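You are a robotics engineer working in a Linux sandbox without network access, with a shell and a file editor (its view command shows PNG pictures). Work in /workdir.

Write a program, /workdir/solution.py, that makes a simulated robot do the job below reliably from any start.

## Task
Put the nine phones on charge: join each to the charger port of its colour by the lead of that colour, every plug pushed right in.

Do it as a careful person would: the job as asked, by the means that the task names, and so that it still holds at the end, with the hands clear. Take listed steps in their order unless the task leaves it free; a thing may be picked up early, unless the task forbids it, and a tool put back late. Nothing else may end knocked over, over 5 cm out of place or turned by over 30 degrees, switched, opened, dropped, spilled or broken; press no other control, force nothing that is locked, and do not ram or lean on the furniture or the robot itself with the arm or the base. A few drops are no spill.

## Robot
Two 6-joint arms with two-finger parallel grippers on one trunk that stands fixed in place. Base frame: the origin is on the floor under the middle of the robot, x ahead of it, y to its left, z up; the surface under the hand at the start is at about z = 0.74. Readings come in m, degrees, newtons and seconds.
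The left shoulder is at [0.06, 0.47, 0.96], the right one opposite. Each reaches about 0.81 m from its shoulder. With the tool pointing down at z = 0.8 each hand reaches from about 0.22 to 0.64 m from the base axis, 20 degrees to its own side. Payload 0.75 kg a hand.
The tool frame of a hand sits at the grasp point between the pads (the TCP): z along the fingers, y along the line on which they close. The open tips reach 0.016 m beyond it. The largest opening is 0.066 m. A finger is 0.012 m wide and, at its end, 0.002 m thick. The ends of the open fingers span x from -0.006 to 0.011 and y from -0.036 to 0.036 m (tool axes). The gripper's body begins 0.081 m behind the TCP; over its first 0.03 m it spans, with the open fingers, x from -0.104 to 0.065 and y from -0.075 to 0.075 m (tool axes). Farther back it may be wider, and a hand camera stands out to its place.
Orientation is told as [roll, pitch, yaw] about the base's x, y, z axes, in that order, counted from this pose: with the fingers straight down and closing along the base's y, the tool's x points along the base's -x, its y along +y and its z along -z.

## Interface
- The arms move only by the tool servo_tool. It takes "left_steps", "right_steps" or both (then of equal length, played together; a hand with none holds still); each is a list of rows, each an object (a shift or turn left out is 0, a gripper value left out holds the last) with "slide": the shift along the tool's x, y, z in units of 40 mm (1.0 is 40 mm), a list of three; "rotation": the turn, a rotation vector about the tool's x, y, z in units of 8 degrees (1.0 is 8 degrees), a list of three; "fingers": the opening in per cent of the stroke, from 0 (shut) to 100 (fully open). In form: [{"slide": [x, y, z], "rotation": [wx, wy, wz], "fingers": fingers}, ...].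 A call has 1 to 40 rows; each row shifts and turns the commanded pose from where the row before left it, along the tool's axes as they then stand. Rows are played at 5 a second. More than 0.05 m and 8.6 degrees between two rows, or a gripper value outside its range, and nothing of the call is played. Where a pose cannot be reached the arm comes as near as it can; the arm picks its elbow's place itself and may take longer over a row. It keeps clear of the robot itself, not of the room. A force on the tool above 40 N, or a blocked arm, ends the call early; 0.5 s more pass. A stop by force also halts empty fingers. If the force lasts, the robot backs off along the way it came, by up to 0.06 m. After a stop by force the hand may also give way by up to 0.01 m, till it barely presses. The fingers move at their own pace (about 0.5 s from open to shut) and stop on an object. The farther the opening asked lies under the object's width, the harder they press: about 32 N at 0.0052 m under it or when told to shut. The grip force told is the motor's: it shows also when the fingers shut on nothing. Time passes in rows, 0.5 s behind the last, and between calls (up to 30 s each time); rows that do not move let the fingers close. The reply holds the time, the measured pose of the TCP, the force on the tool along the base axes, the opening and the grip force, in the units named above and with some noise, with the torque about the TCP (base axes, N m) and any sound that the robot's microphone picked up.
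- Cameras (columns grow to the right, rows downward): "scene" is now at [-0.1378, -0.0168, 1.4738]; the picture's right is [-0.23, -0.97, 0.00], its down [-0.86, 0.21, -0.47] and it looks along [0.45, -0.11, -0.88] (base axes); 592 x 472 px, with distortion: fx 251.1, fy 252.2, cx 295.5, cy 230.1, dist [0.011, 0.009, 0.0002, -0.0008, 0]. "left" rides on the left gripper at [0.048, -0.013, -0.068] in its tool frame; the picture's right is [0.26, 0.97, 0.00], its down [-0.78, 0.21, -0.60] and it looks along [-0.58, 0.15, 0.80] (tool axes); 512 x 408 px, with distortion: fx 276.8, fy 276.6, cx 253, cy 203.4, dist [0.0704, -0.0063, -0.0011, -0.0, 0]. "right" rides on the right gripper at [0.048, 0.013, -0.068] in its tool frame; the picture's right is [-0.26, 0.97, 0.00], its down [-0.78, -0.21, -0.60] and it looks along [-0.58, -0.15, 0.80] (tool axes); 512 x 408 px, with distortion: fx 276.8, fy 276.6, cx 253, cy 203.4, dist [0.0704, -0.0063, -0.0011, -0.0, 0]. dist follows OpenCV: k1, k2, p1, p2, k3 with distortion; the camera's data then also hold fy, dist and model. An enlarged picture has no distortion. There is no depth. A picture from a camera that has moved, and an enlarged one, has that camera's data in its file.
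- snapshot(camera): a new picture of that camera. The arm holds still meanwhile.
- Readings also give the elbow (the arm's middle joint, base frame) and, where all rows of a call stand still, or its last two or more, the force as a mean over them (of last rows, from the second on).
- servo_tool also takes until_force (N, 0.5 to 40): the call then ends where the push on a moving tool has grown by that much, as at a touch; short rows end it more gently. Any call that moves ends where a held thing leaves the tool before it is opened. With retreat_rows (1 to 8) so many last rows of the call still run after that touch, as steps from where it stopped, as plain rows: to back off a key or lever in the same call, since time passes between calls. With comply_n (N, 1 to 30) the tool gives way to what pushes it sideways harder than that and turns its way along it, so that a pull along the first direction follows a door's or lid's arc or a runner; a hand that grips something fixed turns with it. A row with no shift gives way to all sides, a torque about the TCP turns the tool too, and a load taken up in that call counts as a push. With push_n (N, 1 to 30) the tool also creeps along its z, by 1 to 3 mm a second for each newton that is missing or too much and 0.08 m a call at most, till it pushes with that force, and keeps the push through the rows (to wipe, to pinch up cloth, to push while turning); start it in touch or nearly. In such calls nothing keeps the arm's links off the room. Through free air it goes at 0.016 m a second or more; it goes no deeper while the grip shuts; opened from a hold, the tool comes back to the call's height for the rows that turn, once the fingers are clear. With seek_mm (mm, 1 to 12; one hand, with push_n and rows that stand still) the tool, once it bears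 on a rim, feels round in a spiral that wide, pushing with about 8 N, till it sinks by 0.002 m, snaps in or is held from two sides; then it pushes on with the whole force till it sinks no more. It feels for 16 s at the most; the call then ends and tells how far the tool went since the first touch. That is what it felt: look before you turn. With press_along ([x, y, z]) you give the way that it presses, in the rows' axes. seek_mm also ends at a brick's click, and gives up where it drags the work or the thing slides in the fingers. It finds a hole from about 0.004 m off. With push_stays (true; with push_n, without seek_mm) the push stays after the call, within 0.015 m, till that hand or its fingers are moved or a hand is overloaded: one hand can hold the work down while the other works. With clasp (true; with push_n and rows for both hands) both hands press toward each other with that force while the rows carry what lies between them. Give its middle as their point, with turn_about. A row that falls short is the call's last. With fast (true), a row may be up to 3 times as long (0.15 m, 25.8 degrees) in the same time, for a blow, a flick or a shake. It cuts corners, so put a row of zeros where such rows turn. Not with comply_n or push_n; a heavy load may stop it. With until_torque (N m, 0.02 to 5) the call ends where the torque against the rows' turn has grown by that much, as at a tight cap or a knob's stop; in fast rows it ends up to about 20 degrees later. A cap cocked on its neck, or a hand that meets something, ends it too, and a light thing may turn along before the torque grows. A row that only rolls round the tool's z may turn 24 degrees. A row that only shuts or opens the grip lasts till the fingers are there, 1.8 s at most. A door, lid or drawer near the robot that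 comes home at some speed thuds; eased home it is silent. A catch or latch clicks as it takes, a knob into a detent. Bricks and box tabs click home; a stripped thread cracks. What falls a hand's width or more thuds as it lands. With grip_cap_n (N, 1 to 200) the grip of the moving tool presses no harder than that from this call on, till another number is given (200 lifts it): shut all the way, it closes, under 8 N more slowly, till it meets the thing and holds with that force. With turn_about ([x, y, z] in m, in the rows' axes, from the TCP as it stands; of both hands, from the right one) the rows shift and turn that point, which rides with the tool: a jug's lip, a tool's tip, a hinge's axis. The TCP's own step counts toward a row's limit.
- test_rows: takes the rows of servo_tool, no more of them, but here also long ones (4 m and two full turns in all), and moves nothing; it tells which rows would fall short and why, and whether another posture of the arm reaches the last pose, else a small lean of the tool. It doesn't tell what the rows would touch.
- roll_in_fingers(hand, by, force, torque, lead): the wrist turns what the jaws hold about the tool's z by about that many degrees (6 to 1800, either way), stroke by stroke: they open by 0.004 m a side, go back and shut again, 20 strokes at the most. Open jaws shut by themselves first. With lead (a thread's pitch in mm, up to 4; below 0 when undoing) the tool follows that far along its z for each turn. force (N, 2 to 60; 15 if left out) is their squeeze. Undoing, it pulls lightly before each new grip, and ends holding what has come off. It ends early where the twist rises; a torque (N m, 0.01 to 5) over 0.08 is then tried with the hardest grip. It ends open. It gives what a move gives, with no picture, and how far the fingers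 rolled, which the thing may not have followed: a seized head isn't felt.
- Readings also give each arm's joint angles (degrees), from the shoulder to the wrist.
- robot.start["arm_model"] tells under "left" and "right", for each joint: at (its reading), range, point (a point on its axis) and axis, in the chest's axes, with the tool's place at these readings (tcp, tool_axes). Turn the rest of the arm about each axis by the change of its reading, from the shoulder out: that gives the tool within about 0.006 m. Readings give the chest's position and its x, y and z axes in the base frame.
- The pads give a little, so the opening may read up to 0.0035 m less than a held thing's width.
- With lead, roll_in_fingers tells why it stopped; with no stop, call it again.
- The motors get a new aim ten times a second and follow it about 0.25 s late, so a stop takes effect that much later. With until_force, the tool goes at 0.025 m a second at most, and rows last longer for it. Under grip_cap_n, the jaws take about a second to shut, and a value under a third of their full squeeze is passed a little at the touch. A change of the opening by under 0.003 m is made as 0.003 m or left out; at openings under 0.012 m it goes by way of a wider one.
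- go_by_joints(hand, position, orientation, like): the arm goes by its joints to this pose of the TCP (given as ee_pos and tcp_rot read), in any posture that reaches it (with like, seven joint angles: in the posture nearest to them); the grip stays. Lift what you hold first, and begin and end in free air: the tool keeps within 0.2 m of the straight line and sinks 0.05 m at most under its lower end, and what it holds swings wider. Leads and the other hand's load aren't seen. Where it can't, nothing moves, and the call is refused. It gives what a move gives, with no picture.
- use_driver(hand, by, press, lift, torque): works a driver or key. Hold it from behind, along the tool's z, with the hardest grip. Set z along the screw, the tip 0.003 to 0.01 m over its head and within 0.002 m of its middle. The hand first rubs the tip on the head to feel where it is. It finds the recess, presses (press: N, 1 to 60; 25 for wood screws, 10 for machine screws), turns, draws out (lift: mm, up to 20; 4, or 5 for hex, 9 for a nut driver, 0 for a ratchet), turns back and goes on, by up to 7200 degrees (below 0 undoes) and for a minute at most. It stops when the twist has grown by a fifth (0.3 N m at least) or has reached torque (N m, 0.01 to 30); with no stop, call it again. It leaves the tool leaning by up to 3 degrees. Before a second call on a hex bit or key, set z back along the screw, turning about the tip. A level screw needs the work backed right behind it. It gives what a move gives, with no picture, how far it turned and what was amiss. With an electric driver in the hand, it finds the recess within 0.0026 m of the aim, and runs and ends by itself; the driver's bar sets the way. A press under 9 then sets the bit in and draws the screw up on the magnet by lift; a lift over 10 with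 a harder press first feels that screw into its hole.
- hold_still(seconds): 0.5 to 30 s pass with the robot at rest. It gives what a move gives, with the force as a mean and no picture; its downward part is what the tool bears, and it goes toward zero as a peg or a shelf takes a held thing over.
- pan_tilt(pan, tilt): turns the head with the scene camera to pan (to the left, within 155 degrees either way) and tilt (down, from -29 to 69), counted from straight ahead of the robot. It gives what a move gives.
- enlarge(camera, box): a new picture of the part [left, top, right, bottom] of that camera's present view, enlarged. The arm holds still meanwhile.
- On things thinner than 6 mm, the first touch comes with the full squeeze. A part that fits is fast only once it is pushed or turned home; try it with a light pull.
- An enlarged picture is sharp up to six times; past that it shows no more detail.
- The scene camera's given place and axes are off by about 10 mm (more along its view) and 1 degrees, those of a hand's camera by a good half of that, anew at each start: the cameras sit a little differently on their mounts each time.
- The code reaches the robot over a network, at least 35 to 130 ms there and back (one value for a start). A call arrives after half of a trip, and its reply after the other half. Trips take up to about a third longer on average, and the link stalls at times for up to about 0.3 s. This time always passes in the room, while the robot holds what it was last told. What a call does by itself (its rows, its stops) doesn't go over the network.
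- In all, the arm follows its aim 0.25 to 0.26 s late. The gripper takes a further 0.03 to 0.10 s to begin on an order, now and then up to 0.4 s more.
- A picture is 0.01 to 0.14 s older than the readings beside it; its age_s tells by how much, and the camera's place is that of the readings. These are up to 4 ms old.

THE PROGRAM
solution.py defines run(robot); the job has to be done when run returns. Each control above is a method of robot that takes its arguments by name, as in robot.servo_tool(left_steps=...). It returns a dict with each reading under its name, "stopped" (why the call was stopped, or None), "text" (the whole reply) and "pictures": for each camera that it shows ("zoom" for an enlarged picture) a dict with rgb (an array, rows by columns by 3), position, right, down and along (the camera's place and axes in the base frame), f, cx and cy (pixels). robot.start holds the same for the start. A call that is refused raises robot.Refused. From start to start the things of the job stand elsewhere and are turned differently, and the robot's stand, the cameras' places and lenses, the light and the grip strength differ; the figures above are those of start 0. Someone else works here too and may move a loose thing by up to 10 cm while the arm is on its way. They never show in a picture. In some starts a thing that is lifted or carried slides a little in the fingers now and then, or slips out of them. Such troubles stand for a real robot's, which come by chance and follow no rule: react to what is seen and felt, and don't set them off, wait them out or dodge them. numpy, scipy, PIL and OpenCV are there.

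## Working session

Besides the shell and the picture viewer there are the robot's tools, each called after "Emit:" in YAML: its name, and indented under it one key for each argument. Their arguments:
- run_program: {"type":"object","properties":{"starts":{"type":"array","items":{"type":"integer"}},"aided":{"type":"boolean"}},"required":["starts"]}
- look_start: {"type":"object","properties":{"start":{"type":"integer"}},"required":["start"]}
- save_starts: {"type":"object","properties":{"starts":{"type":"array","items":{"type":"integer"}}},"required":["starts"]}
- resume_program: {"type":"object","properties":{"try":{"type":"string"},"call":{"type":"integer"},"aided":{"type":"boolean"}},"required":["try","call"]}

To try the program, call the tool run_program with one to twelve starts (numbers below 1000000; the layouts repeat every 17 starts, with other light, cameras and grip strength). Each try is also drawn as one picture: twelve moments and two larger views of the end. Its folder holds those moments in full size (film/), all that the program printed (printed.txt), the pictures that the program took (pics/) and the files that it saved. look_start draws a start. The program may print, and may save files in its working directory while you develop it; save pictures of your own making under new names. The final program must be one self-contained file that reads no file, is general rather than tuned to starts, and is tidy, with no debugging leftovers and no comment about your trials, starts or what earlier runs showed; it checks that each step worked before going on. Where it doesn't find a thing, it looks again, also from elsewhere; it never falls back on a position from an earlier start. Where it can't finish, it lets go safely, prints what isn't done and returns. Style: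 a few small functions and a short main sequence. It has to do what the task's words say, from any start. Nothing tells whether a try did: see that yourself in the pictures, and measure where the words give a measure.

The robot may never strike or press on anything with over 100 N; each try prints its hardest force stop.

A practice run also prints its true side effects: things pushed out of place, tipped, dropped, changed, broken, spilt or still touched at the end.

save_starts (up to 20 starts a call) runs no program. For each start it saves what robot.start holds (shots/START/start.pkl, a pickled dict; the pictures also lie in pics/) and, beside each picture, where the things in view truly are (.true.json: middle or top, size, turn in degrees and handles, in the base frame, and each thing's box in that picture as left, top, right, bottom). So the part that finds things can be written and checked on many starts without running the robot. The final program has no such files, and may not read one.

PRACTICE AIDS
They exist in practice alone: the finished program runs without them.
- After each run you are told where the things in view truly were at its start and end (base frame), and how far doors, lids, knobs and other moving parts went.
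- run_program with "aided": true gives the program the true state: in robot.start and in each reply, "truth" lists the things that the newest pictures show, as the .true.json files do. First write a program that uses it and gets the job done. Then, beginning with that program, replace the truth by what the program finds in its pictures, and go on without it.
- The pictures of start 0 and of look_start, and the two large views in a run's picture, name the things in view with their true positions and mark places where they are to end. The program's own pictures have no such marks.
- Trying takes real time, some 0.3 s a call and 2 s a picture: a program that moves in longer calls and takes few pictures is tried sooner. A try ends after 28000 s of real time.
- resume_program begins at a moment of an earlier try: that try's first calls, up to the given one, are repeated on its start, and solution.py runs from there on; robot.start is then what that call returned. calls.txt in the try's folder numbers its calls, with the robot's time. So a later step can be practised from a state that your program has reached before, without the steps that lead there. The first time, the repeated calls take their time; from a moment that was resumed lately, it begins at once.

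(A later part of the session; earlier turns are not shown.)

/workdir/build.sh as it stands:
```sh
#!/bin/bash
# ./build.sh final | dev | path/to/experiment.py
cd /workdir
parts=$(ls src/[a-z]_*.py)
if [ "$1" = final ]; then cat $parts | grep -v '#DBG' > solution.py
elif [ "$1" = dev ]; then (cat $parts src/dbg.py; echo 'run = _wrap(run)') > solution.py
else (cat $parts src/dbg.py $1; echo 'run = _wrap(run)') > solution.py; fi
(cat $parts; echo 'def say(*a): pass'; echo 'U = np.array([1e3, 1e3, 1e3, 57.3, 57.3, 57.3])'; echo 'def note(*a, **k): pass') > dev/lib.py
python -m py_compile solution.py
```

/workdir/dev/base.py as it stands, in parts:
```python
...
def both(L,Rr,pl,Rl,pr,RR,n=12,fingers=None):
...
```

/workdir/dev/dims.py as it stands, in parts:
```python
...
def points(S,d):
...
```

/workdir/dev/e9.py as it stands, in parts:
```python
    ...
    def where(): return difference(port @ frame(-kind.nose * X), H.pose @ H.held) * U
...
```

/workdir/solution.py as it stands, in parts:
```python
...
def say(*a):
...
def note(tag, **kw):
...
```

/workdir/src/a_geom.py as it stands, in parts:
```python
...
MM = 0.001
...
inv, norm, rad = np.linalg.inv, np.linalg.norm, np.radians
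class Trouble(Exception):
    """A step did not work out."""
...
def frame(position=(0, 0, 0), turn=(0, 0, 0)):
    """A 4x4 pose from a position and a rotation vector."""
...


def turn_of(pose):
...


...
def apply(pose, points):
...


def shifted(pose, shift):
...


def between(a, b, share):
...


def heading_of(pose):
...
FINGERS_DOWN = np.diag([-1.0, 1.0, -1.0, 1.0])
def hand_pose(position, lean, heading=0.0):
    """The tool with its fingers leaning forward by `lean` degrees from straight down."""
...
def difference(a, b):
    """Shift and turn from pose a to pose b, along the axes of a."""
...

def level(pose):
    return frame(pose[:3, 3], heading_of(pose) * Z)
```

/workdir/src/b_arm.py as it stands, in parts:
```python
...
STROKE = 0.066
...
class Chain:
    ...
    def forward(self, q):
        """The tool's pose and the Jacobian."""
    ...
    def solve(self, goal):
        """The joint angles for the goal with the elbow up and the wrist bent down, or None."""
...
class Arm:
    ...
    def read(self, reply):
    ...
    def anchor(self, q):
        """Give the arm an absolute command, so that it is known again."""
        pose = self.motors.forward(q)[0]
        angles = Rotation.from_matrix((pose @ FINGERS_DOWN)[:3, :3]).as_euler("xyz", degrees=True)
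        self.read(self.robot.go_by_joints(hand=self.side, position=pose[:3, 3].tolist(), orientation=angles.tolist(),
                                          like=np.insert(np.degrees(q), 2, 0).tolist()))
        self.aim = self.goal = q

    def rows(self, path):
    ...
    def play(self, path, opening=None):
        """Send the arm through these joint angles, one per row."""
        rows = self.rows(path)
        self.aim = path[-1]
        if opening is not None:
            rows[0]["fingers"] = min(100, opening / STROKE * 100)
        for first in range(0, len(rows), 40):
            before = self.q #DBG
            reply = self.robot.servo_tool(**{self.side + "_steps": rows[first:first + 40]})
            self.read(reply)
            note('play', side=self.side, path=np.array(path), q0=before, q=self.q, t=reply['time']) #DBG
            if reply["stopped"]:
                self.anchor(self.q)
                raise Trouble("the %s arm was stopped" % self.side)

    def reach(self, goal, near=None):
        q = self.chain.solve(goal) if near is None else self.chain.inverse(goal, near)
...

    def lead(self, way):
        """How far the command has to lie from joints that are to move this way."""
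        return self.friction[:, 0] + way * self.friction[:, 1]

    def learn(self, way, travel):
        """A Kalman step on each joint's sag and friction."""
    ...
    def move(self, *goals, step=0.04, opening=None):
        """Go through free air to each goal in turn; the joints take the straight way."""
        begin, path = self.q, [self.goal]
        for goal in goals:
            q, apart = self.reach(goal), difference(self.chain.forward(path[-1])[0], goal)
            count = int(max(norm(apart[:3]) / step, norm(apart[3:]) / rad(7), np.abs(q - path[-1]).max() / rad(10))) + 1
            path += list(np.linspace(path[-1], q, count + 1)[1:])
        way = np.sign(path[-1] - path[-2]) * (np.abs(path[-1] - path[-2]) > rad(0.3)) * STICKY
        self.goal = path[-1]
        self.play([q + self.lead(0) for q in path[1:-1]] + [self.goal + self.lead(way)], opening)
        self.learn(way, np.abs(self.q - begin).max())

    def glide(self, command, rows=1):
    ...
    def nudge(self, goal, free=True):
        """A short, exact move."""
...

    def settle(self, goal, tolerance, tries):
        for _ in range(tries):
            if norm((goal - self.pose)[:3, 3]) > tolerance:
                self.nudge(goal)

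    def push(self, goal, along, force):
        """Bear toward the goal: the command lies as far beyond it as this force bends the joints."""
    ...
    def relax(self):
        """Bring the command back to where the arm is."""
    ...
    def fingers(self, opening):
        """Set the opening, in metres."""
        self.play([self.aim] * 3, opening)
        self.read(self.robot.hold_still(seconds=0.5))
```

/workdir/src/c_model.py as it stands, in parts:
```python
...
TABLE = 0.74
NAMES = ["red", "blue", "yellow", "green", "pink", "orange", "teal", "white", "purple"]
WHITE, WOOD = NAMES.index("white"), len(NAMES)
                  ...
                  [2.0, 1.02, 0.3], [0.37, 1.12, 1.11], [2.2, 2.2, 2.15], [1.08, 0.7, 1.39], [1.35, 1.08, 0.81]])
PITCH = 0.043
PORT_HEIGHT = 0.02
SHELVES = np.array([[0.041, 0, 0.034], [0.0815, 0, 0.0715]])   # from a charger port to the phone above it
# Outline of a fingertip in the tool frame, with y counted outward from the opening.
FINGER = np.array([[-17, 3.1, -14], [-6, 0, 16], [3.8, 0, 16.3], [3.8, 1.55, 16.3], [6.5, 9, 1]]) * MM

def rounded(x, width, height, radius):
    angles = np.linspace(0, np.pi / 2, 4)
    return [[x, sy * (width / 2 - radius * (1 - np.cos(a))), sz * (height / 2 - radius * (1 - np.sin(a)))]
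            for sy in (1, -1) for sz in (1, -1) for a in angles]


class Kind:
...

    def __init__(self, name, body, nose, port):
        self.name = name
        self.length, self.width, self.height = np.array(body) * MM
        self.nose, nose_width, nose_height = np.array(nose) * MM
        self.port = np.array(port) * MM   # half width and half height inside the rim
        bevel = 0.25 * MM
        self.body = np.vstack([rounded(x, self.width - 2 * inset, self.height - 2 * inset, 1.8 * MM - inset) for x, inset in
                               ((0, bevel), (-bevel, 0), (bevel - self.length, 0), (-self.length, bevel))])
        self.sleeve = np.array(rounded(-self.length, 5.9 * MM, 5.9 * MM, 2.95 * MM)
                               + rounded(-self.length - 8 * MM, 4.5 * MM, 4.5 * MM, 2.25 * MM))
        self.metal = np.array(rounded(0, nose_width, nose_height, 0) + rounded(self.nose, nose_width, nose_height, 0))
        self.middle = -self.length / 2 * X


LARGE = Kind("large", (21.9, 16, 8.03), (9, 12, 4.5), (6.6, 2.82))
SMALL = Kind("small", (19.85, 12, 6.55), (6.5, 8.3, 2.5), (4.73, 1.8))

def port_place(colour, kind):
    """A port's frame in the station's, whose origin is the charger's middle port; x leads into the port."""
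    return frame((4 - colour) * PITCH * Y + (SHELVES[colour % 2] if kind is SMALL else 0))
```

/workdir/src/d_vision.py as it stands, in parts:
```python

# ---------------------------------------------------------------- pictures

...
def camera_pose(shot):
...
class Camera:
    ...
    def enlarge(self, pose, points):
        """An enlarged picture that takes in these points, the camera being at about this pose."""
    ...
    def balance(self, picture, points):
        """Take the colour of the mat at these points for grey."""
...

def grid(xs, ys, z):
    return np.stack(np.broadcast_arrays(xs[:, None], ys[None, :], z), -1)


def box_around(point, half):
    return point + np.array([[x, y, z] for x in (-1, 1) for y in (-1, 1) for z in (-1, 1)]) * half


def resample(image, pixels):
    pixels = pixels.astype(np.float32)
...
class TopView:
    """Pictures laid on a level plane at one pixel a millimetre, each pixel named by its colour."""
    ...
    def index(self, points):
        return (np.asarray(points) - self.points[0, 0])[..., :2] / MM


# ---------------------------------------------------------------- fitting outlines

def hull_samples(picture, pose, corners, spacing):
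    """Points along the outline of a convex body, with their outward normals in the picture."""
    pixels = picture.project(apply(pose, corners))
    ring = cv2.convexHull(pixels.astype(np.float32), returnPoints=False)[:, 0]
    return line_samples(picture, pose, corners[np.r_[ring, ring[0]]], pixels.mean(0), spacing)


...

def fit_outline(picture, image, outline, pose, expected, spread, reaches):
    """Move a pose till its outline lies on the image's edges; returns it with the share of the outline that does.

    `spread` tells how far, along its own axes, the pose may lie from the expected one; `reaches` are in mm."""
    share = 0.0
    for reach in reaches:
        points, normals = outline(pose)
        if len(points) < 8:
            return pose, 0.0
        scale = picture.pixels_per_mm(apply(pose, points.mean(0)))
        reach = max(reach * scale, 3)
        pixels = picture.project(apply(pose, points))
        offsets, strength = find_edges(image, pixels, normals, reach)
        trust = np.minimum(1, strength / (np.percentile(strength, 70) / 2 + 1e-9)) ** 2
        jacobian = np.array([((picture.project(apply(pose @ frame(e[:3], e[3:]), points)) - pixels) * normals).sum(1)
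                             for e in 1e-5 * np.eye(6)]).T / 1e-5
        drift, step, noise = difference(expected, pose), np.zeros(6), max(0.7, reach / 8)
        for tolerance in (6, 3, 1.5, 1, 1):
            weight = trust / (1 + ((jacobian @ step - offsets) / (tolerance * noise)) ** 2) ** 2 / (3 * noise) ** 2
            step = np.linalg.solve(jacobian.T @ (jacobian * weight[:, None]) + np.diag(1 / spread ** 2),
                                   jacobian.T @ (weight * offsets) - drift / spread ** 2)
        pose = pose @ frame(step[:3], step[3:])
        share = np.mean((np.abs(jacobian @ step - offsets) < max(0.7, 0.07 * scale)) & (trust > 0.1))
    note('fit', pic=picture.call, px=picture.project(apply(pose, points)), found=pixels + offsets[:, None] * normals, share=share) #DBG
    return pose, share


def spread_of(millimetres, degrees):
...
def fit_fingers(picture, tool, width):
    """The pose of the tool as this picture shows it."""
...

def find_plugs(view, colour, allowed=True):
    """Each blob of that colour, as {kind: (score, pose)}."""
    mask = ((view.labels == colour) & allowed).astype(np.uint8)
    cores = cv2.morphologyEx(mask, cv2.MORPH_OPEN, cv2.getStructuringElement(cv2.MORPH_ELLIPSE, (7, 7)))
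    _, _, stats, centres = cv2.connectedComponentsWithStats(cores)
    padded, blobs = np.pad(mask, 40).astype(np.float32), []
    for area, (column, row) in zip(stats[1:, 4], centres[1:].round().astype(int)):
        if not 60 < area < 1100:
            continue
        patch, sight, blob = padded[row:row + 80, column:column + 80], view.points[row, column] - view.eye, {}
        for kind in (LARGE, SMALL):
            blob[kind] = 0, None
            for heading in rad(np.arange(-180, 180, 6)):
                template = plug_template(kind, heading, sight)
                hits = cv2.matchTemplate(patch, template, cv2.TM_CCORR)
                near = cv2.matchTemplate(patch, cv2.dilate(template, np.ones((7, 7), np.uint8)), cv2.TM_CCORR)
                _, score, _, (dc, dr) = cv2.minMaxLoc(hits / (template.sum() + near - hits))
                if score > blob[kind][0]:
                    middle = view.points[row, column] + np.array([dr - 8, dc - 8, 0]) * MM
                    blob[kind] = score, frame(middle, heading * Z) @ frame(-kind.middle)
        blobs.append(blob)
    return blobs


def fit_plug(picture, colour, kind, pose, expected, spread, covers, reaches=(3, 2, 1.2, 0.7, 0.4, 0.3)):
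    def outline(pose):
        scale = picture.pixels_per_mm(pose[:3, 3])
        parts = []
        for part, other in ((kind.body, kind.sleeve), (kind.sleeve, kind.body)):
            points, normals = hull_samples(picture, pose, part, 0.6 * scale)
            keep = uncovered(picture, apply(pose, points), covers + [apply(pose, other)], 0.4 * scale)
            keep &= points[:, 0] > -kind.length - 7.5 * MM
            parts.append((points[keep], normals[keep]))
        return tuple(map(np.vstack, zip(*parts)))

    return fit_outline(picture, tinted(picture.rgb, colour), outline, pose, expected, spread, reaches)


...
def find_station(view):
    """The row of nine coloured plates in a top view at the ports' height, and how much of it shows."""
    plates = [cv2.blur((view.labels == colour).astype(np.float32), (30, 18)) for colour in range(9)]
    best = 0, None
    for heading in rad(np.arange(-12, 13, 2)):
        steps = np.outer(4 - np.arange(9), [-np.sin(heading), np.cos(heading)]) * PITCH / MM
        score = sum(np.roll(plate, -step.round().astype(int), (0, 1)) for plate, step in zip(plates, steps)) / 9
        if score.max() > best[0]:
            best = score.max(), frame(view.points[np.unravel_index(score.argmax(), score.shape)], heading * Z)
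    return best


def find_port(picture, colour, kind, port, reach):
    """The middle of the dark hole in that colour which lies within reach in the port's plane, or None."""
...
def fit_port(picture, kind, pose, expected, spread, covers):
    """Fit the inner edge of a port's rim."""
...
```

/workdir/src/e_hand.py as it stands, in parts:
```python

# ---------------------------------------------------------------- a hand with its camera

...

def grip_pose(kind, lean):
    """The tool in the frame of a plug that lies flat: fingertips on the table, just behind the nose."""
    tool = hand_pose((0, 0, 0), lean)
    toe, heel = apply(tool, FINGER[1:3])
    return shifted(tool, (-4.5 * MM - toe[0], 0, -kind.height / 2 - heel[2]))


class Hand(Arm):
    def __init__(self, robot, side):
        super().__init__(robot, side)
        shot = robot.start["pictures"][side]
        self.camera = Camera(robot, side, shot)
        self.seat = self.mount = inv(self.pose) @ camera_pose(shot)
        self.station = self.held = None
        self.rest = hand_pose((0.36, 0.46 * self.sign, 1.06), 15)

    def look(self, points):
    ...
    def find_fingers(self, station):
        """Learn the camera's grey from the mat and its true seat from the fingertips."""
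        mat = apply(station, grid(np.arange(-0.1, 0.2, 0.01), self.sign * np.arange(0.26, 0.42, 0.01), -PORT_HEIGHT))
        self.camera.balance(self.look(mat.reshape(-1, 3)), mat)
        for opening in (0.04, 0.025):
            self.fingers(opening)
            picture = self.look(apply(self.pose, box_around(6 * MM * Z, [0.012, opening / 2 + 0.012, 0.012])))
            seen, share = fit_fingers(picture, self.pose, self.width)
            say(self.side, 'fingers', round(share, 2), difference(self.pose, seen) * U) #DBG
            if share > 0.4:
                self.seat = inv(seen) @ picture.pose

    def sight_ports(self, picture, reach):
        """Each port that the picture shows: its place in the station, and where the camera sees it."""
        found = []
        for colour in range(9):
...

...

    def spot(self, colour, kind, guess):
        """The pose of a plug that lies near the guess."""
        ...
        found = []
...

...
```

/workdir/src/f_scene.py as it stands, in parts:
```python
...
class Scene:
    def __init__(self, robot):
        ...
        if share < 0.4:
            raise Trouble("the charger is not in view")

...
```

```bash
cd /workdir; mkdir -p old; cp -r src old/src_020; python - <<'EOF'
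import re
def sub(path, old, new, count=1):
    s=open(path).read(); assert old in s, (path, old); open(path,'w').write(s.replace(old,new,count))

# ---- arm
sub('src/b_arm.py','''            if reply["stopped"]:
                self.anchor(self.q)
                raise Trouble("the %s arm was stopped" % self.side)
''','''            if reply["stopped"]:
                say('STOPPED', reply["stopped"]) #DBG
                self.anchor(self.q)
                raise Trouble("the %s arm was stopped" % self.side)
''')
sub('src/b_arm.py','''        pose = self.motors.forward(q)[0]
        angles = Rotation.from_matrix((pose @ FINGERS_DOWN)[:3, :3]).as_euler("xyz", degrees=True)
        self.read(self.robot.go_by_joints(hand=self.side, position=pose[:3, 3].tolist(), orientation=angles.tolist(),
                                          like=np.insert(np.degrees(q), 2, 0).tolist()))
        self.aim = self.goal = q
''','''        self.aim, self.goal = q + self.lead(0), q
        pose = self.motors.forward(self.aim)[0]
        angles = Rotation.from_matrix((pose @ FINGERS_DOWN)[:3, :3]).as_euler("xyz", degrees=True)
        try:
            self.read(self.robot.go_by_joints(hand=self.side, position=pose[:3, 3].tolist(), orientation=angles.tolist(),
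                                              like=np.insert(np.degrees(self.aim), 2, 0).tolist()))
        except self.robot.Refused:
            say('ANCHOR REFUSED') #DBG
            self.aim = self.goal = self.q
''')
sub('src/b_arm.py','''        self.learn(way, np.abs(self.q - begin).max())
''','''        if np.abs(self.q - self.goal).max() > rad(5):
            say('SHORT', np.degrees(self.q - self.goal)) #DBG
            self.anchor(self.q)
            raise Trouble("the %s arm fell short" % self.side)
        self.learn(way, np.abs(self.q - begin).max())
''')
sub('src/b_arm.py','''    def settle(self, goal, tolerance, tries):
        for _ in range(tries):
            if norm((goal - self.pose)[:3, 3]) > tolerance:
                self.nudge(goal)

''','')
sub('src/b_arm.py','''        self.play([self.aim] * 3, opening)
        self.read(self.robot.hold_still(seconds=0.5))
''','''        self.play([self.aim] * 3, opening)
        if opening == 0 or abs(self.width - opening) > 2 * MM:
            self.read(self.robot.hold_still(seconds=0.5))
''')
sub('src/b_arm.py','''    def lead(self, way):''','''    def eased(self, pose):
        """This pose, turned as little as it takes for the joints to reach it with ease."""
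        outward = pose[:2, 3] - self.chain.points[0, :2]
        easy = hand_pose(pose[:3, 3], np.interp(norm(outward), (0.25, 0.7), (0, 55)), np.arctan2(outward[1], outward[0]))
        for share in np.linspace(0, 1, 13):
            if self.chain.margin(self.chain.solve(between(pose, easy, share))) > 4:
                break
        return between(pose, easy, share)

    def at_height(self, pose, z):
        return self.eased(shifted(pose, (z - pose[2, 3]) * Z))

    def strain(self, *poses):
        """0 if the joints reach all these poses with ease, more near their limits, infinite beyond."""
        margin = 90
        for pose in poses:
            margin = min(margin, self.chain.margin(self.chain.solve(pose)))
            if margin < 3:
                return np.inf
        return max(0, 12 - margin) / 5

    def lead(self, way):''')

# ---- model
sub('src/c_model.py','PORT_HEIGHT = 0.02\n','PORT_HEIGHT = 0.021\n')
sub('src/c_model.py','''

def rounded(''','''# The charger and the two shelves in the station's frame, and the robot's foot in the base frame, as boxes.
STATION = np.array([[[0, -222, -21], [33, 222, 18]], [[35, -222, -21], [250, 222, 39]], [[78, -178, 39], [250, 178, 78]]]) * MM
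FOOT = np.array([[[-0.3, -1, 0], [0.195, 1, 0.835]]])
# Points on the outside of a half-open gripper with its cameras, in the tool frame.
GRIPPER = np.array([[x, y * side, z] for side in (1, -1) for x, y, z in (
    (-6, 16, 16), (4, 16, 16), (-12, 23, -2), (7, 23, -2), (-20, 30, -22), (15, 30, -22), (-25, 36, -45), (22, 36, -45),
    (-18, 75, -75), (18, 75, -75), (-18, 50, -75), (18, 50, -75), (-104, 25, -90), (-55, 25, -90), (65, 25, -68))]) * MM


def clearance(points, boxes):
    return norm(np.maximum(np.maximum(boxes[:, None, 0] - points, points - boxes[:, None, 1]), 0), axis=2).min()


def rounded(''')
sub('src/c_model.py','''    return frame((4 - colour) * PITCH * Y + (SHELVES[colour % 2] if kind is SMALL else 0))
''','''    return frame((4 - colour) * PITCH * Y + (SHELVES[colour % 2] if kind is SMALL else 0))


def lying(kind, x, y):
    """A plug flat on the table with its nose ahead, in the station's frame."""
    return frame((x, y, kind.height / 2 - PORT_HEIGHT))


def plug_name(colour, kind):
    return "the %s %s plug" % (NAMES[colour], kind.name)
''')
sub('src/c_model.py','''        self.middle = -self.length / 2 * X
''','''        self.middle = -self.length / 2 * X
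        self.box = box_around(self.middle, [self.length / 2 + 0.009, self.width / 2 + 0.003, self.height / 2 + 0.003])
''')
sub('src/c_model.py','PITCH = 0.043\n','PITCH = 0.043\nSPAN = 0.045   # how far to the right of the large plug the small one comes to lie\n')

# ---- vision
sub('src/d_vision.py','''def grid(xs, ys, z):
    return np.stack(np.broadcast_arrays(xs[:, None], ys[None, :], z), -1)


def box_around(point, half):
    return point + np.array([[x, y, z] for x in (-1, 1) for y in (-1, 1) for z in (-1, 1)]) * half


''','')
sub('src/a_geom.py','''def level(pose):
    return frame(pose[:3, 3], heading_of(pose) * Z)
''','''def level(pose):
    return frame(pose[:3, 3], heading_of(pose) * Z)


def grid(xs, ys, z):
    return np.stack(np.broadcast_arrays(xs[:, None], ys[None, :], z), -1)


def box_around(point, half):
    return point + np.array([[x, y, z] for x in (-1, 1) for y in (-1, 1) for z in (-1, 1)]) * half
''')
sub('src/d_vision.py','''        return (np.asarray(points) - self.points[0, 0])[..., :2] / MM
''','''        return (np.asarray(points) - self.points[0, 0])[..., :2] / MM

    def shadow(self, bodies):
        """What these convex bodies hide."""
        mask = np.zeros(self.labels.shape, np.uint8)
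        for body in bodies:
            rays = body - self.eye
            flat = self.eye + rays * (self.points[0, 0, 2] - self.eye[2]) / np.minimum(rays[:, 2:], -MM)
            cv2.fillConvexPoly(mask, cv2.convexHull(self.index(flat)[:, ::-1].round().astype(np.int32)), 1)
        return mask > 0
''')
sub('src/d_vision.py','''def fit_plug(picture, colour, kind, pose, expected, spread, covers, reaches=(3, 2, 1.2, 0.7, 0.4, 0.3)):
    def outline(pose):''','''def fit_plug(picture, colour, kind, pose, expected, spread, held=False):
    """Fit a plug's body and sleeve. A held one hides the far finger, whose pad dents its edge."""
    covers = picture.fingers[:1] if held else picture.fingers

    def outline(pose):''')
sub('src/d_vision.py','''            keep &= points[:, 0] > -kind.length - 7.5 * MM
''','''            keep &= points[:, 0] > -kind.length - 7.5 * MM
            if held:
                keep &= (np.abs(points[:, 1]) < kind.width / 2 - 2 * MM) | (np.abs(points[:, 0] + 10 * MM) > 7 * MM)
''')
sub('src/d_vision.py','outline, pose, expected, spread, reaches)\n\n\n# ---------------------------------------------------------------- ports','outline, pose, expected, spread, (3, 2, 1.2, 0.7, 0.4, 0.3))\n\n\n# ---------------------------------------------------------------- ports')
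sub('src/d_vision.py','np.arange(-12, 13, 2)','np.arange(-12, 13)')
sub('src/d_vision.py','''def find_plugs(view, colour, allowed=True):''','''def station_bodies(station):
    return [apply(station, box_around((low + high) / 2, (high - low) / 2)) for low, high in STATION]


def find_plugs(view, colour, allowed):''')

s=open('src/e_hand.py').read()
head=s[:s.index('    def spot(self')]
open('src/e_hand.py','w').write(head.rstrip()+'\n')
EOF
python - <<'EOF'
s=open('/workdir/src/e_hand.py').read()
a=s.index('def grip_pose'); b=s.index('class Hand(Arm):')
s=s[:a]+s[b:]
s=s.replace('class Hand(Arm):\n','class SeeingArm(Arm):\n    """An arm that looks through its hand\'s camera and learns where the station is."""\n\n').replace('a hand with its camera','an arm with its camera')
s=s.replace('''        self.station = self.held = None
        self.rest = hand_pose((0.36, 0.46 * self.sign, 1.06), 15)
''','''        self.station = None
''')
a=s.index('        for opening in (0.04, 0.025):'); b=s.index('    def sight_ports')
s=s[:a]+'''        best = 0.4
        for opening in (0.04, 0.025, 0.05, 0.032):
            self.fingers(opening)
            picture = self.look(apply(self.pose, box_around(6 * MM * Z, [0.012, opening / 2 + 0.012, 0.012])))
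            seen, share = fit_fingers(picture, self.pose, self.width)
            say(self.side, 'fingers', round(share, 2), difference(self.pose, seen) * U) #DBG
            if share > best - 0.1:
                self.seat, best = inv(seen) @ picture.pose, max(best, share)
                if share > 0.8 and norm(difference(self.pose, seen)[:3]) < 2 * MM:
                    return

'''+s[b:]
open('/workdir/src/e_hand.py','w').write(s)
EOF
git -C /workdir status >/dev/null 2>&1 || echo nogit
mv src/f_scene.py src/g_scene.py
cat > src/f_work.py <<'EOF'


# ---------------------------------------------------------------- handling plugs

CARRY, TRANSIT = TABLE + 0.3, TABLE + 0.18   # heights of the tool with a hanging lead, and without
LEANS = (-20, -10, 0, 10, 20, 25, 30, 35, 40, 45, 50)
FORCES = (5, 10, 14, 18, 22, 26, 30)


def grip_pose(kind, lean):
    """The tool in the frame of a plug that lies flat: fingertips on the table, just behind the nose."""
    tool = hand_pose((0, 0, 0), lean)
    tips = apply(tool, FINGER[1:3])
    return shifted(tool, (-4.5 * MM - tips[:, 0].max(), 0, -kind.height / 2 - tips[:, 2].min()))


def common(a, b):
    """The choices that two tables of costs share, with their costs added."""
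    return {choice: a[choice] + b[choice] for choice in a if choice in b}


def cheapest(costs):
    if not costs:
        raise Trouble("no grip fits")
    return min(costs, key=costs.get)


class Hand(SeeingArm):
    """Takes up plugs, lays them down and pushes them in. Places are given in the station's frame."""

    def __init__(self, robot, side):
        super().__init__(robot, side)
        self.held = self.kind = None
        self.rest = hand_pose((0.36, 0.46 * self.sign, 1.06), 15)

    def table_grips(self, kind, place):
        """How awkward each possible grip is on a plug that lies here."""
        costs = {}
        for lean in LEANS:
            tool = place @ grip_pose(kind, lean)
            room = min(clearance(apply(tool, GRIPPER), STATION), clearance(apply(self.station @ tool, GRIPPER), FOOT))
            if room > 2 * MM:
                costs[self, lean] = abs(lean - 28) / 20 + max(0, 1 - room / 0.012) + self.strain(self.station @ tool)
        return {grip: cost for grip, cost in costs.items() if cost < np.inf}

    def port_grips(self, colour, kind):
        port = self.station @ port_place(colour, kind)
        costs = {(self, lean): abs(lean - 30) / 10 + self.strain(*[port @ frame(x * X) @ grip_pose(kind, lean) for x in (0.004, -0.035)])
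                 for lean in LEANS if lean >= 10}
        return {grip: cost for grip, cost in costs.items() if cost < np.inf}

    def travel(self, goal, opening=STROKE):
        """With empty fingers: over everything on the table to the goal."""
        here, over = self.pose, []
        if norm((goal - here)[:2, 3]) > 0.09:
            over = [self.at_height(pose, TRANSIT) for pose in (here, goal) if pose[2, 3] < TRANSIT - 0.02]
        self.move(*over, goal, step=0.048, opening=opening)

    def park(self):
        if norm((self.rest - self.pose)[:3, 3]) > 0.04:
            self.travel(self.rest, None)

    def spot(self, colour, kind, guess):
        """The pose of a plug that lies near the guess."""
        middle = apply(guess, kind.middle)
        for reach in (0.06, 0.13):
            picture = self.look(box_around(middle, [reach, reach, 0]))
            view = TopView([picture], middle[:2] - reach - 0.01, middle[:2] + reach + 0.01, middle[2])
            blobs = find_plugs(view, colour, ~view.shadow(station_bodies(self.station)))
            for blob in sorted(blobs, key=lambda blob: blob[LARGE][0] + blob[SMALL][0] - 3 * blob[kind][0]):
                score, pose = blob[kind]
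                if score > 0.45:
                    picture = self.look(apply(pose, kind.box * 1.2))
                    fitted, share = fit_plug(picture, colour, kind, pose, pose, spread_of(10, (5, 5, 10)))
                    say('   spot', round(score, 2), round(share, 2), difference(pose, fitted) * U, (fitted - guess)[:3, 3] * 1e3) #DBG
                    if share > 0.55:
                        return fitted
        raise Trouble("%s is not where it was" % plug_name(colour, kind))

    def pick(self, colour, kind, place, wanted):
        """Take up a plug that lies near this place, with one of the wanted grips."""
        plug = self.station @ place
        _, lean = cheapest(common(self.table_grips(kind, place), wanted) or self.table_grips(kind, place) or {(self, 20): 0})
        for _ in range(2):
            guess = level(plug)
            self.travel(self.eased(shifted(guess @ frame(-0.03 * X) @ grip_pose(kind, lean), 0.07 * Z)))
            plug = self.spot(colour, kind, guess)
            _, lean = cheapest(common(self.table_grips(kind, inv(self.station) @ plug), wanted))
            if norm((plug - guess)[:3, 3]) < 0.04:
                break
        grip = grip_pose(kind, lean)
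        say('  pick', self.side, lean, (inv(self.station) @ plug)[:3, 3] * 1e3, np.degrees(turn_of(inv(self.station) @ plug))) #DBG
        self.move(self.eased(shifted(plug @ grip, 0.04 * Z)), shifted(plug @ grip, 0.012 * Z), step=0.02, opening=kind.width + 0.012)
        closer, share = fit_plug(self.look(apply(plug, kind.box * 1.1)), colour, kind, plug, plug, spread_of(3, 2))
        say('   near', round(share, 2), difference(plug, closer) * U) #DBG
        if share < 0.4:
            raise Trouble("%s has moved" % plug_name(colour, kind))
        self.nudge(shifted(closer @ grip, 5 * MM * Z))
        for _ in range(3):
            if norm((closer @ grip - self.pose)[:3, 3]) > 1.5 * MM:
                self.nudge(closer @ grip, free=False)
        say('   at grip', difference(closer @ grip, self.pose) * U) #DBG
        self.fingers(0)
        self.kind, self.held = kind, inv(grip) @ frame(difference(inv(grip), inv(self.pose) @ closer)[:3] * [1, 0, 1])
        self.check_grip(colour)

    def holds(self):
        return self.kind is not None and abs(self.width + 1.2 * MM - self.kind.width) < 1.5 * MM

    def check_grip(self, colour):
        if not self.holds():
            say('   width', self.width) #DBG
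            raise Trouble("%s is not in the fingers" % plug_name(colour, self.kind))

    def carry(self, place):
        """Lift the whole lead, take it round the front of the station and let it fold behind its plug, short of this place."""
        goal = self.station @ place @ inv(self.held)
        top = shifted(goal, apply(level(self.station @ place), (0.04, 0, 0.19)) - (self.station @ place)[:3, 3])
        path = [self.pose, top]
        if abs((top - self.pose)[1, 3]) > 0.15:
            lane = self.station[0, 3]
            path[1:1] = [shifted(end, (lane - end[0, 3]) * X) for end in path if end[0, 3] > lane + 0.05]
        self.move(self.at_height(self.pose, TABLE + 0.12), *[self.at_height(pose, CARRY) for pose in path], self.eased(top))
        self.move(self.eased(between(top, goal, 0.45)), self.eased(between(top, goal, 0.9)), step=0.02)

    def set_down(self, place):
        goal = self.station @ place @ inv(self.held)
        self.move(shifted(goal, 8 * MM * Z), step=0.02)
        self.nudge(shifted(goal, MM * Z), free=False)
        self.let_go()

    def let_go(self):
        self.fingers(min(self.width + 0.011, STROKE))
        self.held = self.kind = None
        self.move(self.eased(shifted(self.pose, (-0.005, 0, 0.04))), step=0.02)

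    def withdraw(self):
        """Lay down what is still held, and clear the table."""
        if self.holds():
            x, y, _ = (inv(self.station) @ self.pose @ self.held)[:3, 3]
            place = lying(self.kind, min(x, -0.04), y - SPAN * (self.kind is SMALL)) if abs(y) < 0.27 else lying(self.kind, x, y)
            try:
                self.move(self.at_height(self.station @ place @ inv(self.held), self.pose[2, 3]), step=0.02)
                self.set_down(place)
            except Trouble:
                self.let_go()
        elif self.kind is not None:
            self.let_go()
        self.park()

    def nose_at(self, port):
        """Where the tip of the held plug is, in the port's frame."""
        return apply(inv(port) @ self.pose @ self.held, self.kind.nose * X)

    def pose_for(self, port, tip):
        return port @ frame(np.array(tip) - self.kind.nose * X) @ inv(self.held)

    def measure_grip(self, colour):
        """Measure how the plug sits in the fingers; returns how far it had slid."""
        expected, best = self.pose @ self.held, (None, 0)
        picture = self.look(apply(expected, self.kind.box))
        for x, z, pitch in ((0, 0, 0), (0, -3, 0), (0, 3, 0), (0, 0, 15), (0, 0, -15), (-4, 0, 0), (4, 0, 0), (0, -3, -25), (0, -3, 25)):
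            begin = expected @ frame(self.kind.middle + (x * MM, 0, z * MM), rad(pitch) * Y) @ frame(-self.kind.middle)
            fit = fit_plug(picture, colour, self.kind, begin, begin, spread_of((4, 0.5, 4), (1, 10, 1)), held=True)
            best = max(best, fit, key=lambda fit: fit[1])
            if best[1] > 0.8:
                break
        say('   held', round(best[1], 2), difference(expected, best[0] if best[1] else expected) * U, self.width) #DBG
        toe, heel = apply(inv(best[0] if best[1] else expected) @ self.pose, FINGER[1:3])
        if best[1] < 0.45 or toe[0] > -MM or heel[2] > MM:
            raise Trouble("%s sits badly in the fingers" % plug_name(colour, self.kind))
        self.held = inv(self.pose) @ best[0]
        return norm(difference(expected, best[0]) * [1, 1, 1, 0.02, 0.02, 0.02])

    def see_port(self, colour, port, reach, spread):
        """The port's pose as the camera sees it past the held plug, or None."""
        kind, plug, begin = self.kind, self.pose @ self.held, port.copy()
        picture = self.look(apply(port, box_around(0, [0, 0.01 + reach, 0.006 + reach])))
        middle = find_port(picture, colour, kind, port, reach) if reach else None
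        if middle is not None:
            begin[:3, 3] = middle
        covers = picture.fingers + [apply(plug, kind.body), apply(plug, kind.metal)]
        seen, share = fit_port(picture, kind, begin, port, spread, covers)
        say('   port', middle is not None, round(share, 2), difference(port, seen) * U, 'nose', self.nose_at(seen) * 1e3) #DBG
        return seen if share > 0.55 else None

    def line_up(self, colour):
        """Bring the held plug before its port, and measure both."""
        port = self.station @ port_place(colour, self.kind)
        for aside, below in ((5, 3), (7, 8), (2, 11)):
            view = np.array([-22, -self.sign * aside, -below]) * MM
            self.move(self.pose_for(port, view), step=0.02)
            self.check_grip(colour)
            if self.measure_grip(colour) > 3 * MM:
                self.move(self.pose_for(port, view), step=0.02)
            seen = self.see_port(colour, port, 0.01, spread_of(5, (1.5, 0.4, 0.4)))
            if seen is not None:
                return seen
        raise Trouble("the port for %s is not in view" % plug_name(colour, self.kind))

    def close_in(self, colour, port, offset):
        """Feed the plug's tip into the port's mouth, looking again on the way."""
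        for gap in (15, 10, 6, 3, 0, -2):
            self.nudge(self.pose_for(port, np.array([-gap, *offset]) * MM), free=gap > 0)
            if gap in (10, 3):
                seen = self.see_port(colour, port, 0.002 * (gap == 10), spread_of(2 if gap == 10 else 0.5, 0.3))
                port = port if seen is None else seen
            say('     gap', gap, self.nose_at(port) * 1e3) #DBG
        return port

    def press(self, port):
        """Push harder step by step; tells whether the plug snapped home."""
        self.heard = ""
        for force in FORCES:
            depth = self.nose_at(port)[0]
            if "snap" in self.heard or (force > 14 and depth < self.kind.entered):
                break
            self.push(self.pose_for(port, min(depth + 2 * MM, 11 * MM) * X), port[:3, 0], force)
            say('   press', force, self.nose_at(port) * 1e3, self.reply[self.side + '_contact_force'], self.heard) #DBG
        self.relax()
        say('   relaxed', self.nose_at(port) * 1e3, self.heard) #DBG
        return "snap" in self.heard

    def sees_seated(self, colour, kind, port):
        plug, share = fit_plug(self.look(apply(port, kind.box * 1.2)), colour, kind, port, port, spread_of(3, 4))
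        say('   seated', round(share, 2), difference(port, plug) * U) #DBG
        return share > 0.4 and difference(port, plug)[0] > -3 * MM

    def insert(self, colour):
        """Push the held plug right into its port, and let go."""
        kind = self.kind
        for offset in ((0, 0), (0, 0), (0, 1), (0, -1)):
            port = self.close_in(colour, self.line_up(colour), offset)
            self.station[:3, 3] += (port - self.station @ port_place(colour, kind))[:3, 3] * 0.7
            if self.press(port):
                home = self.pose @ self.held
                self.let_go()
                if not self.sees_seated(colour, kind, home):
                    say('NOT SEEN SEATED') #DBG
                return
            say('MISSED') #DBG
            self.nudge(shifted(self.pose, -0.008 * port[:3, 0]), free=False)
            self.move(shifted(self.pose, -0.01 * port[:3, 0]), step=0.01)
        raise Trouble("%s does not go in" % plug_name(colour, kind))
EOF
python - <<'EOF'
def sub(path, old, new, count=1):
    s=open(path).read(); assert old in s, (path, old); open(path,'w').write(s.replace(old,new,count))
sub('/workdir/src/c_model.py','def __init__(self, name, body, nose, port):\n        self.name = name','def __init__(self, name, body, nose, port, entered):\n        self.name = name\n        self.entered = entered * MM   # a tip that gets this deep under a light push has found the hole')
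sub('/workdir/src/c_model.py','(6.6, 2.82))','(6.6, 2.82), 3)')
sub('/workdir/src/c_model.py','(4.73, 1.8))','(4.73, 1.8), 4.5)')
EOF
cat > src/g_scene.py <<'EOF'


# ---------------------------------------------------------------- the view from the head

class Scene:
    """The table as the head's camera shows it, in the station's frame."""

    def __init__(self, robot):
        robot.pan_tilt(pan=0, tilt=50)
        shot = robot.snapshot(camera="scene")["pictures"]["scene"]
        self.camera, self.pose = Camera(robot, "scene", shot), camera_pose(shot)
        self.station = frame((0.48, 0, TABLE + PORT_HEIGHT))
        self.camera.balance(self.tile(0), grid(np.arange(0.3, 0.42, 0.005), np.arange(-0.2, 0.2, 0.005), TABLE))
        share, self.station = find_station(TopView(self.tiles(), (0.3, -0.5), (0.7, 0.5), TABLE + PORT_HEIGHT))
        if share < 0.4:
            raise Trouble("the charger is not in view")

    def tile(self, y):
        return self.camera.enlarge(self.pose, apply(self.station, box_around([0.02, y, -PORT_HEIGHT], [0.3, 0.21, 0])))

    def tiles(self):
        return [self.tile(y) for y in (0.41, 0, -0.41)]

    def survey(self, seated):
        pictures = self.tiles()
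        for picture in pictures:
            picture.place(inv(self.station) @ picture.pose)
        self.view = TopView(pictures, (-0.28, -0.62), (0.32, 0.62), 0.004 - PORT_HEIGHT)
        self.open = ~self.view.shadow(station_bodies(np.eye(4)) + [apply(port_place(*plug), plug[1].body) for plug in seated])
        self.leads = np.where(self.open & (self.view.labels != WOOD), self.view.labels, -1)
        note('survey', rgb=cv2.imencode('.jpg', np.clip(self.view.rgb[::-1, ::-1, ::-1] * 110, 0, 255).astype('u1'))[1]) #DBG

    def plugs(self, colour, kinds):
        """Where the loose plugs of that colour lie, as {kind: pose}."""
        blobs = find_plugs(self.view, colour, self.open) + [None]
        options = [{kind: blob[kind] for kind, blob in ((LARGE, a), (SMALL, b)) if blob and kind in kinds and blob[kind][0] > 0.55}
                   for a in blobs for b in blobs if a is None or a is not b]
        best = max(options, key=lambda option: sum(score for score, _ in option.values()))
        return {kind: frame((0, 0, kind.height / 2 - 0.004)) @ pose for kind, (_, pose) in best.items()}

    def patch(self, low, high):
        """The colours of the leads' pixels in a rectangle."""
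        (top, left), (bottom, right) = self.view.index([[*low, 0], [*high, 0]]).clip(0).astype(int)
        patch = self.leads[top:bottom, left:right]
        return patch[patch >= 0]

    def lying_in(self, low, high):
        """The colours of the leads that reach into a rectangle."""
        return [colour for colour, count in enumerate(np.bincount(self.patch(low, high), minlength=9)) if count > 60]

    def crowding(self, colour, x, y):
        """How much the other leads are in the way of this one, if its large plug is laid here."""
        within, beside = ((self.patch((x - 0.15 - gap, y - 0.06 - gap), (x + 0.012 + gap, y + 0.018 + gap)) != colour).sum()
                          for gap in (0, 0.02))
        return min(within / 40, 6) + min(beside / 200, 2)

    def hemmed(self, colour, kind, plug):
        """How much other leads lie where the fingers would come down beside this plug."""
        sides = grid(np.arange(-0.018, 0, MM), np.outer((1, -1), kind.width / 2 + np.arange(7) * MM).ravel(), 0)
        index = self.view.index(apply(plug, sides)).round().astype(int).clip(0, np.array(self.leads.shape) - 1)
        found = self.leads[index[..., 0], index[..., 1]]
        return min(((found >= 0) & (found != colour)).sum() / 8, 5)
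EOF
cat > src/h_job.py <<'EOF'


# ---------------------------------------------------------------- the job

FRONT = 0.25   # half the width of the strip before the charger, which the joined leads need
# Where a lead's large plug may be laid down: before the charger, or on either side of the station.
SPOTS = [(x * MM, y * MM) for x in range(-90, 241, 30) for y in range(-495, 541, 15) if x < -40 or not -270 < y < 315]


def in_front(x, y):
    return -FRONT - 0.02 < y < FRONT + 0.06


class Job:
    def __init__(self, robot):
        self.left, self.right = self.hands = [Hand(robot, side) for side in ("left", "right")]
        self.seated, self.known, self.snags = set(), {}, {}
        for hand in self.hands:
            hand.park()
            hand.anchor(hand.goal)
        self.scene = Scene(robot)

    def calibrate(self, hand):
        self.clear_hands()
        hand.find_fingers(self.scene.station)
        hand.calibrate(self.scene.station)

    def clear_hands(self, working=None):
        for hand in self.hands:
            if hand is not working:
                hand.park()

    def survey(self):
        self.clear_hands()
        self.scene.survey(self.seated)

    def loose(self, colour):
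        return [kind for kind in (LARGE, SMALL) if (colour, kind) not in self.seated]

    def locate(self, colour):
        """Where the loose plugs of a lead lie."""
        self.survey()
        plugs = self.scene.plugs(colour, self.loose(colour))
        say('locate', NAMES[colour], {k.name: (p[:2, 3] * 1e3, round(np.degrees(heading_of(p)))) for k, p in plugs.items()}) #DBG
        if not plugs:
            raise Trouble("the %s lead is not in view" % NAMES[colour])
        return plugs

    def table_grips(self, kind, place):
        return {**self.left.table_grips(kind, place), **self.right.table_grips(kind, place)}

    def port_grips(self, colour, kind):
        return {**self.left.port_grips(colour, kind), **self.right.port_grips(colour, kind)}

    def spot_grips(self, x, y):
        key = round(x / MM), round(y / MM)
        if key not in self.known:
            self.known[key] = {grip: cost for grip, cost in self.table_grips(LARGE, lying(LARGE, x, y)).items()
                               if grip[0].strain(grip[0].station @ lying(LARGE, x, y) @ grip_pose(LARGE, grip[1])) < 1}
        return self.known[key]

    def handles(self, colour, plugs):
        """For each plug of a lead, what each grip on it costs."""
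        return {kind: {grip: cost + self.scene.hemmed(colour, kind, plug) + 3 * self.snags.get((colour, kind), 0)
                       for grip, cost in self.table_grips(kind, plug).items()} for kind, plug in plugs.items()}

    def pick(self, colour, kind, place, grips, wanted):
        hand, _ = cheapest(common(grips, wanted))
        self.clear_hands(hand)
        self.snags[colour, kind] = self.snags.get((colour, kind), 0) + 1
        hand.pick(colour, kind, place, wanted)
        self.snags[colour, kind] = 0
        return hand

    def way_on(self, colour, x, y, wanted, parking):
        """What it costs to go on from a lead whose large plug lies here."""
        grips = self.spot_grips(x, y)
        takers = {hand for hand, _ in wanted} | ({self.right} if parking else set())
        if not any(hand in takers for hand, _ in grips):
            return 30
        return min(common(grips, wanted).values(), default=4 if parking else 12) + 12 * (parking and in_front(x, y))

    def plan_relay(self, colour, plugs, parking):
        """The plug by which to take a lead, and where to lay its large plug."""
        handles, wanted = self.handles(colour, plugs), self.port_grips(colour, LARGE)
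        taken = min([port_place(*plug)[1, 3] - 0.06 for plug in self.seated], default=1)
        best = np.inf, None
        for least, x, y in sorted((self.scene.crowding(colour, x, y) + abs(x + 0.06) * 2 + abs(y) * 2, x, y) for x, y in SPOTS):
            if least > best[0]:
                break
            if not (in_front(x, y) and y > taken):
                for kind, grips in handles.items():
                    ways = common(grips, self.spot_grips(x, y - SPAN * (kind is SMALL)))
                    if ways:
                        cost = least + min(ways.values()) + (kind is SMALL) + self.way_on(colour, x, y, wanted, parking)
                        best = min(best, (cost, kind, x, y - SPAN * (kind is SMALL)), key=lambda option: option[0])
        if best[1] is None:
            raise Trouble("no hand can take the %s lead" % NAMES[colour])
        say('relay', NAMES[colour], parking, round(best[0], 1), best[1].name, best[2:]) #DBG
        return best[1:]

    def relay(self, colour, plugs, parking):
        """Lay a lead somewhere better."""
        kind, x, y = self.plan_relay(colour, plugs, parking)
        hand = self.pick(colour, kind, plugs[kind], self.handles(colour, plugs)[kind], self.spot_grips(x, y))
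        hand.carry(lying(kind, x, y))
        hand.check_grip(colour)
        hand.set_down(lying(kind, x, y))

    def is_parked(self, colour, plugs):
        """Whether a lead lies out of the way, and needs no handing over from left to right any more."""
        takers = {hand for hand, _ in self.port_grips(colour, LARGE)} | {self.right}
        return (colour not in self.scene.lying_in((-0.26, -FRONT + 0.03), (0, FRONT - 0.03))
                and any(hand in takers for grips in self.handles(colour, plugs).values() for hand, _ in grips))

    def park_lead(self, colour):
        for _ in range(4):
            plugs = self.locate(colour)
            if self.is_parked(colour, plugs):
                return
            self.relay(colour, plugs, True)

    def clear(self, low, high, but=None):
        """Park the loose leads that reach into this strip before the charger."""
        self.survey()
        for colour in self.scene.lying_in((-0.2, low), (0, high)):
            if colour != but and (colour, LARGE) not in self.seated:
                self.park_lead(colour)

    def sort_leads(self):
        """While the middle is free, pass to the right hand the leads whose ports only it can reach."""
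        middle = -self.right.station[1, 3]
        self.clear(middle - 0.09, middle + 0.05)
        for colour in range(9):
            if not self.left.port_grips(colour, LARGE):
                plugs = self.scene.plugs(colour, self.loose(colour))
                if not any(self.right.table_grips(kind, plug) for kind, plug in plugs.items()):
                    self.park_lead(colour)

    def plug_large(self, colour):
        port, wanted = port_place(colour, LARGE), self.port_grips(colour, LARGE)
        self.clear(port[1, 3] - 0.085, port[1, 3] + 0.02, colour)
        for _ in range(4):
            plugs = self.locate(colour)
            grips = self.handles(colour, plugs).get(LARGE, {})
            if min(common(grips, wanted).values(), default=np.inf) < 6:
                hand = self.pick(colour, LARGE, plugs[LARGE], grips, wanted)
                hand.carry(port @ frame(-0.035 * X))
                hand.insert(colour)
                self.seated.add((colour, LARGE))
                return
            self.relay(colour, plugs, False)
        raise Trouble("the %s lead cannot be brought to its port" % NAMES[colour])

    def plug_small(self, colour, look):
        port, wanted = port_place(colour, SMALL), self.port_grips(colour, SMALL)
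        home = lying(SMALL, -0.025, port[1, 3] - SPAN)
        place = self.locate(colour)[SMALL] if look else home
        grips = self.table_grips(SMALL, place)
        if not common(grips, wanted):
            hand = self.pick(colour, SMALL, place, grips, self.table_grips(SMALL, home))
            hand.move(hand.eased(shifted(hand.pose, 0.05 * Z)), shifted(hand.station @ home @ inv(hand.held), 0.05 * Z), step=0.02)
            hand.set_down(home)
            place, grips = home, self.table_grips(SMALL, home)
        hand = self.pick(colour, SMALL, place, grips, wanted)
        before = hand.pose_for(hand.station @ port, (-0.035, 0, 0.005))
        hand.move(hand.at_height(shifted(hand.pose, -0.005 * X), before[2, 3]), before, step=0.025)
        hand.insert(colour)
        self.seated.add((colour, SMALL))

    def join(self, colour):
        fresh = (colour, LARGE) not in self.seated
        say('=== JOIN', NAMES[colour], self.left.reply['time'], self.right.reply['time']) #DBG
        if fresh:
            self.plug_large(colour)
        if (colour, SMALL) not in self.seated:
            self.plug_small(colour, look=not fresh)

    def attempt(self, step, *arguments, tries=5):
        """Do a step; after trouble, clear the hands away and begin it again."""
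        for _ in range(tries):
            try:
                return step(*arguments)
            except Trouble as trouble:
                say('TROUBLE', trouble) #DBG
                for hand in self.hands:
                    try:
                        hand.withdraw()
                    except Trouble as trouble:
                        say('TROUBLE2', trouble) #DBG


def run(robot):
    job = Job(robot)
    for hand in job.hands:
        job.attempt(job.calibrate, hand)
    job.attempt(job.sort_leads)
    for colour in range(9):
        job.attempt(job.join, colour)
    job.survey()
    for colour in range(9):
        for kind in job.loose(colour):
            print("Not done: %s is not in its port." % plug_name(colour, kind))
EOF
./build.sh dev; wc -l solution.py
```

```text
nogit
1340 solution.py
```

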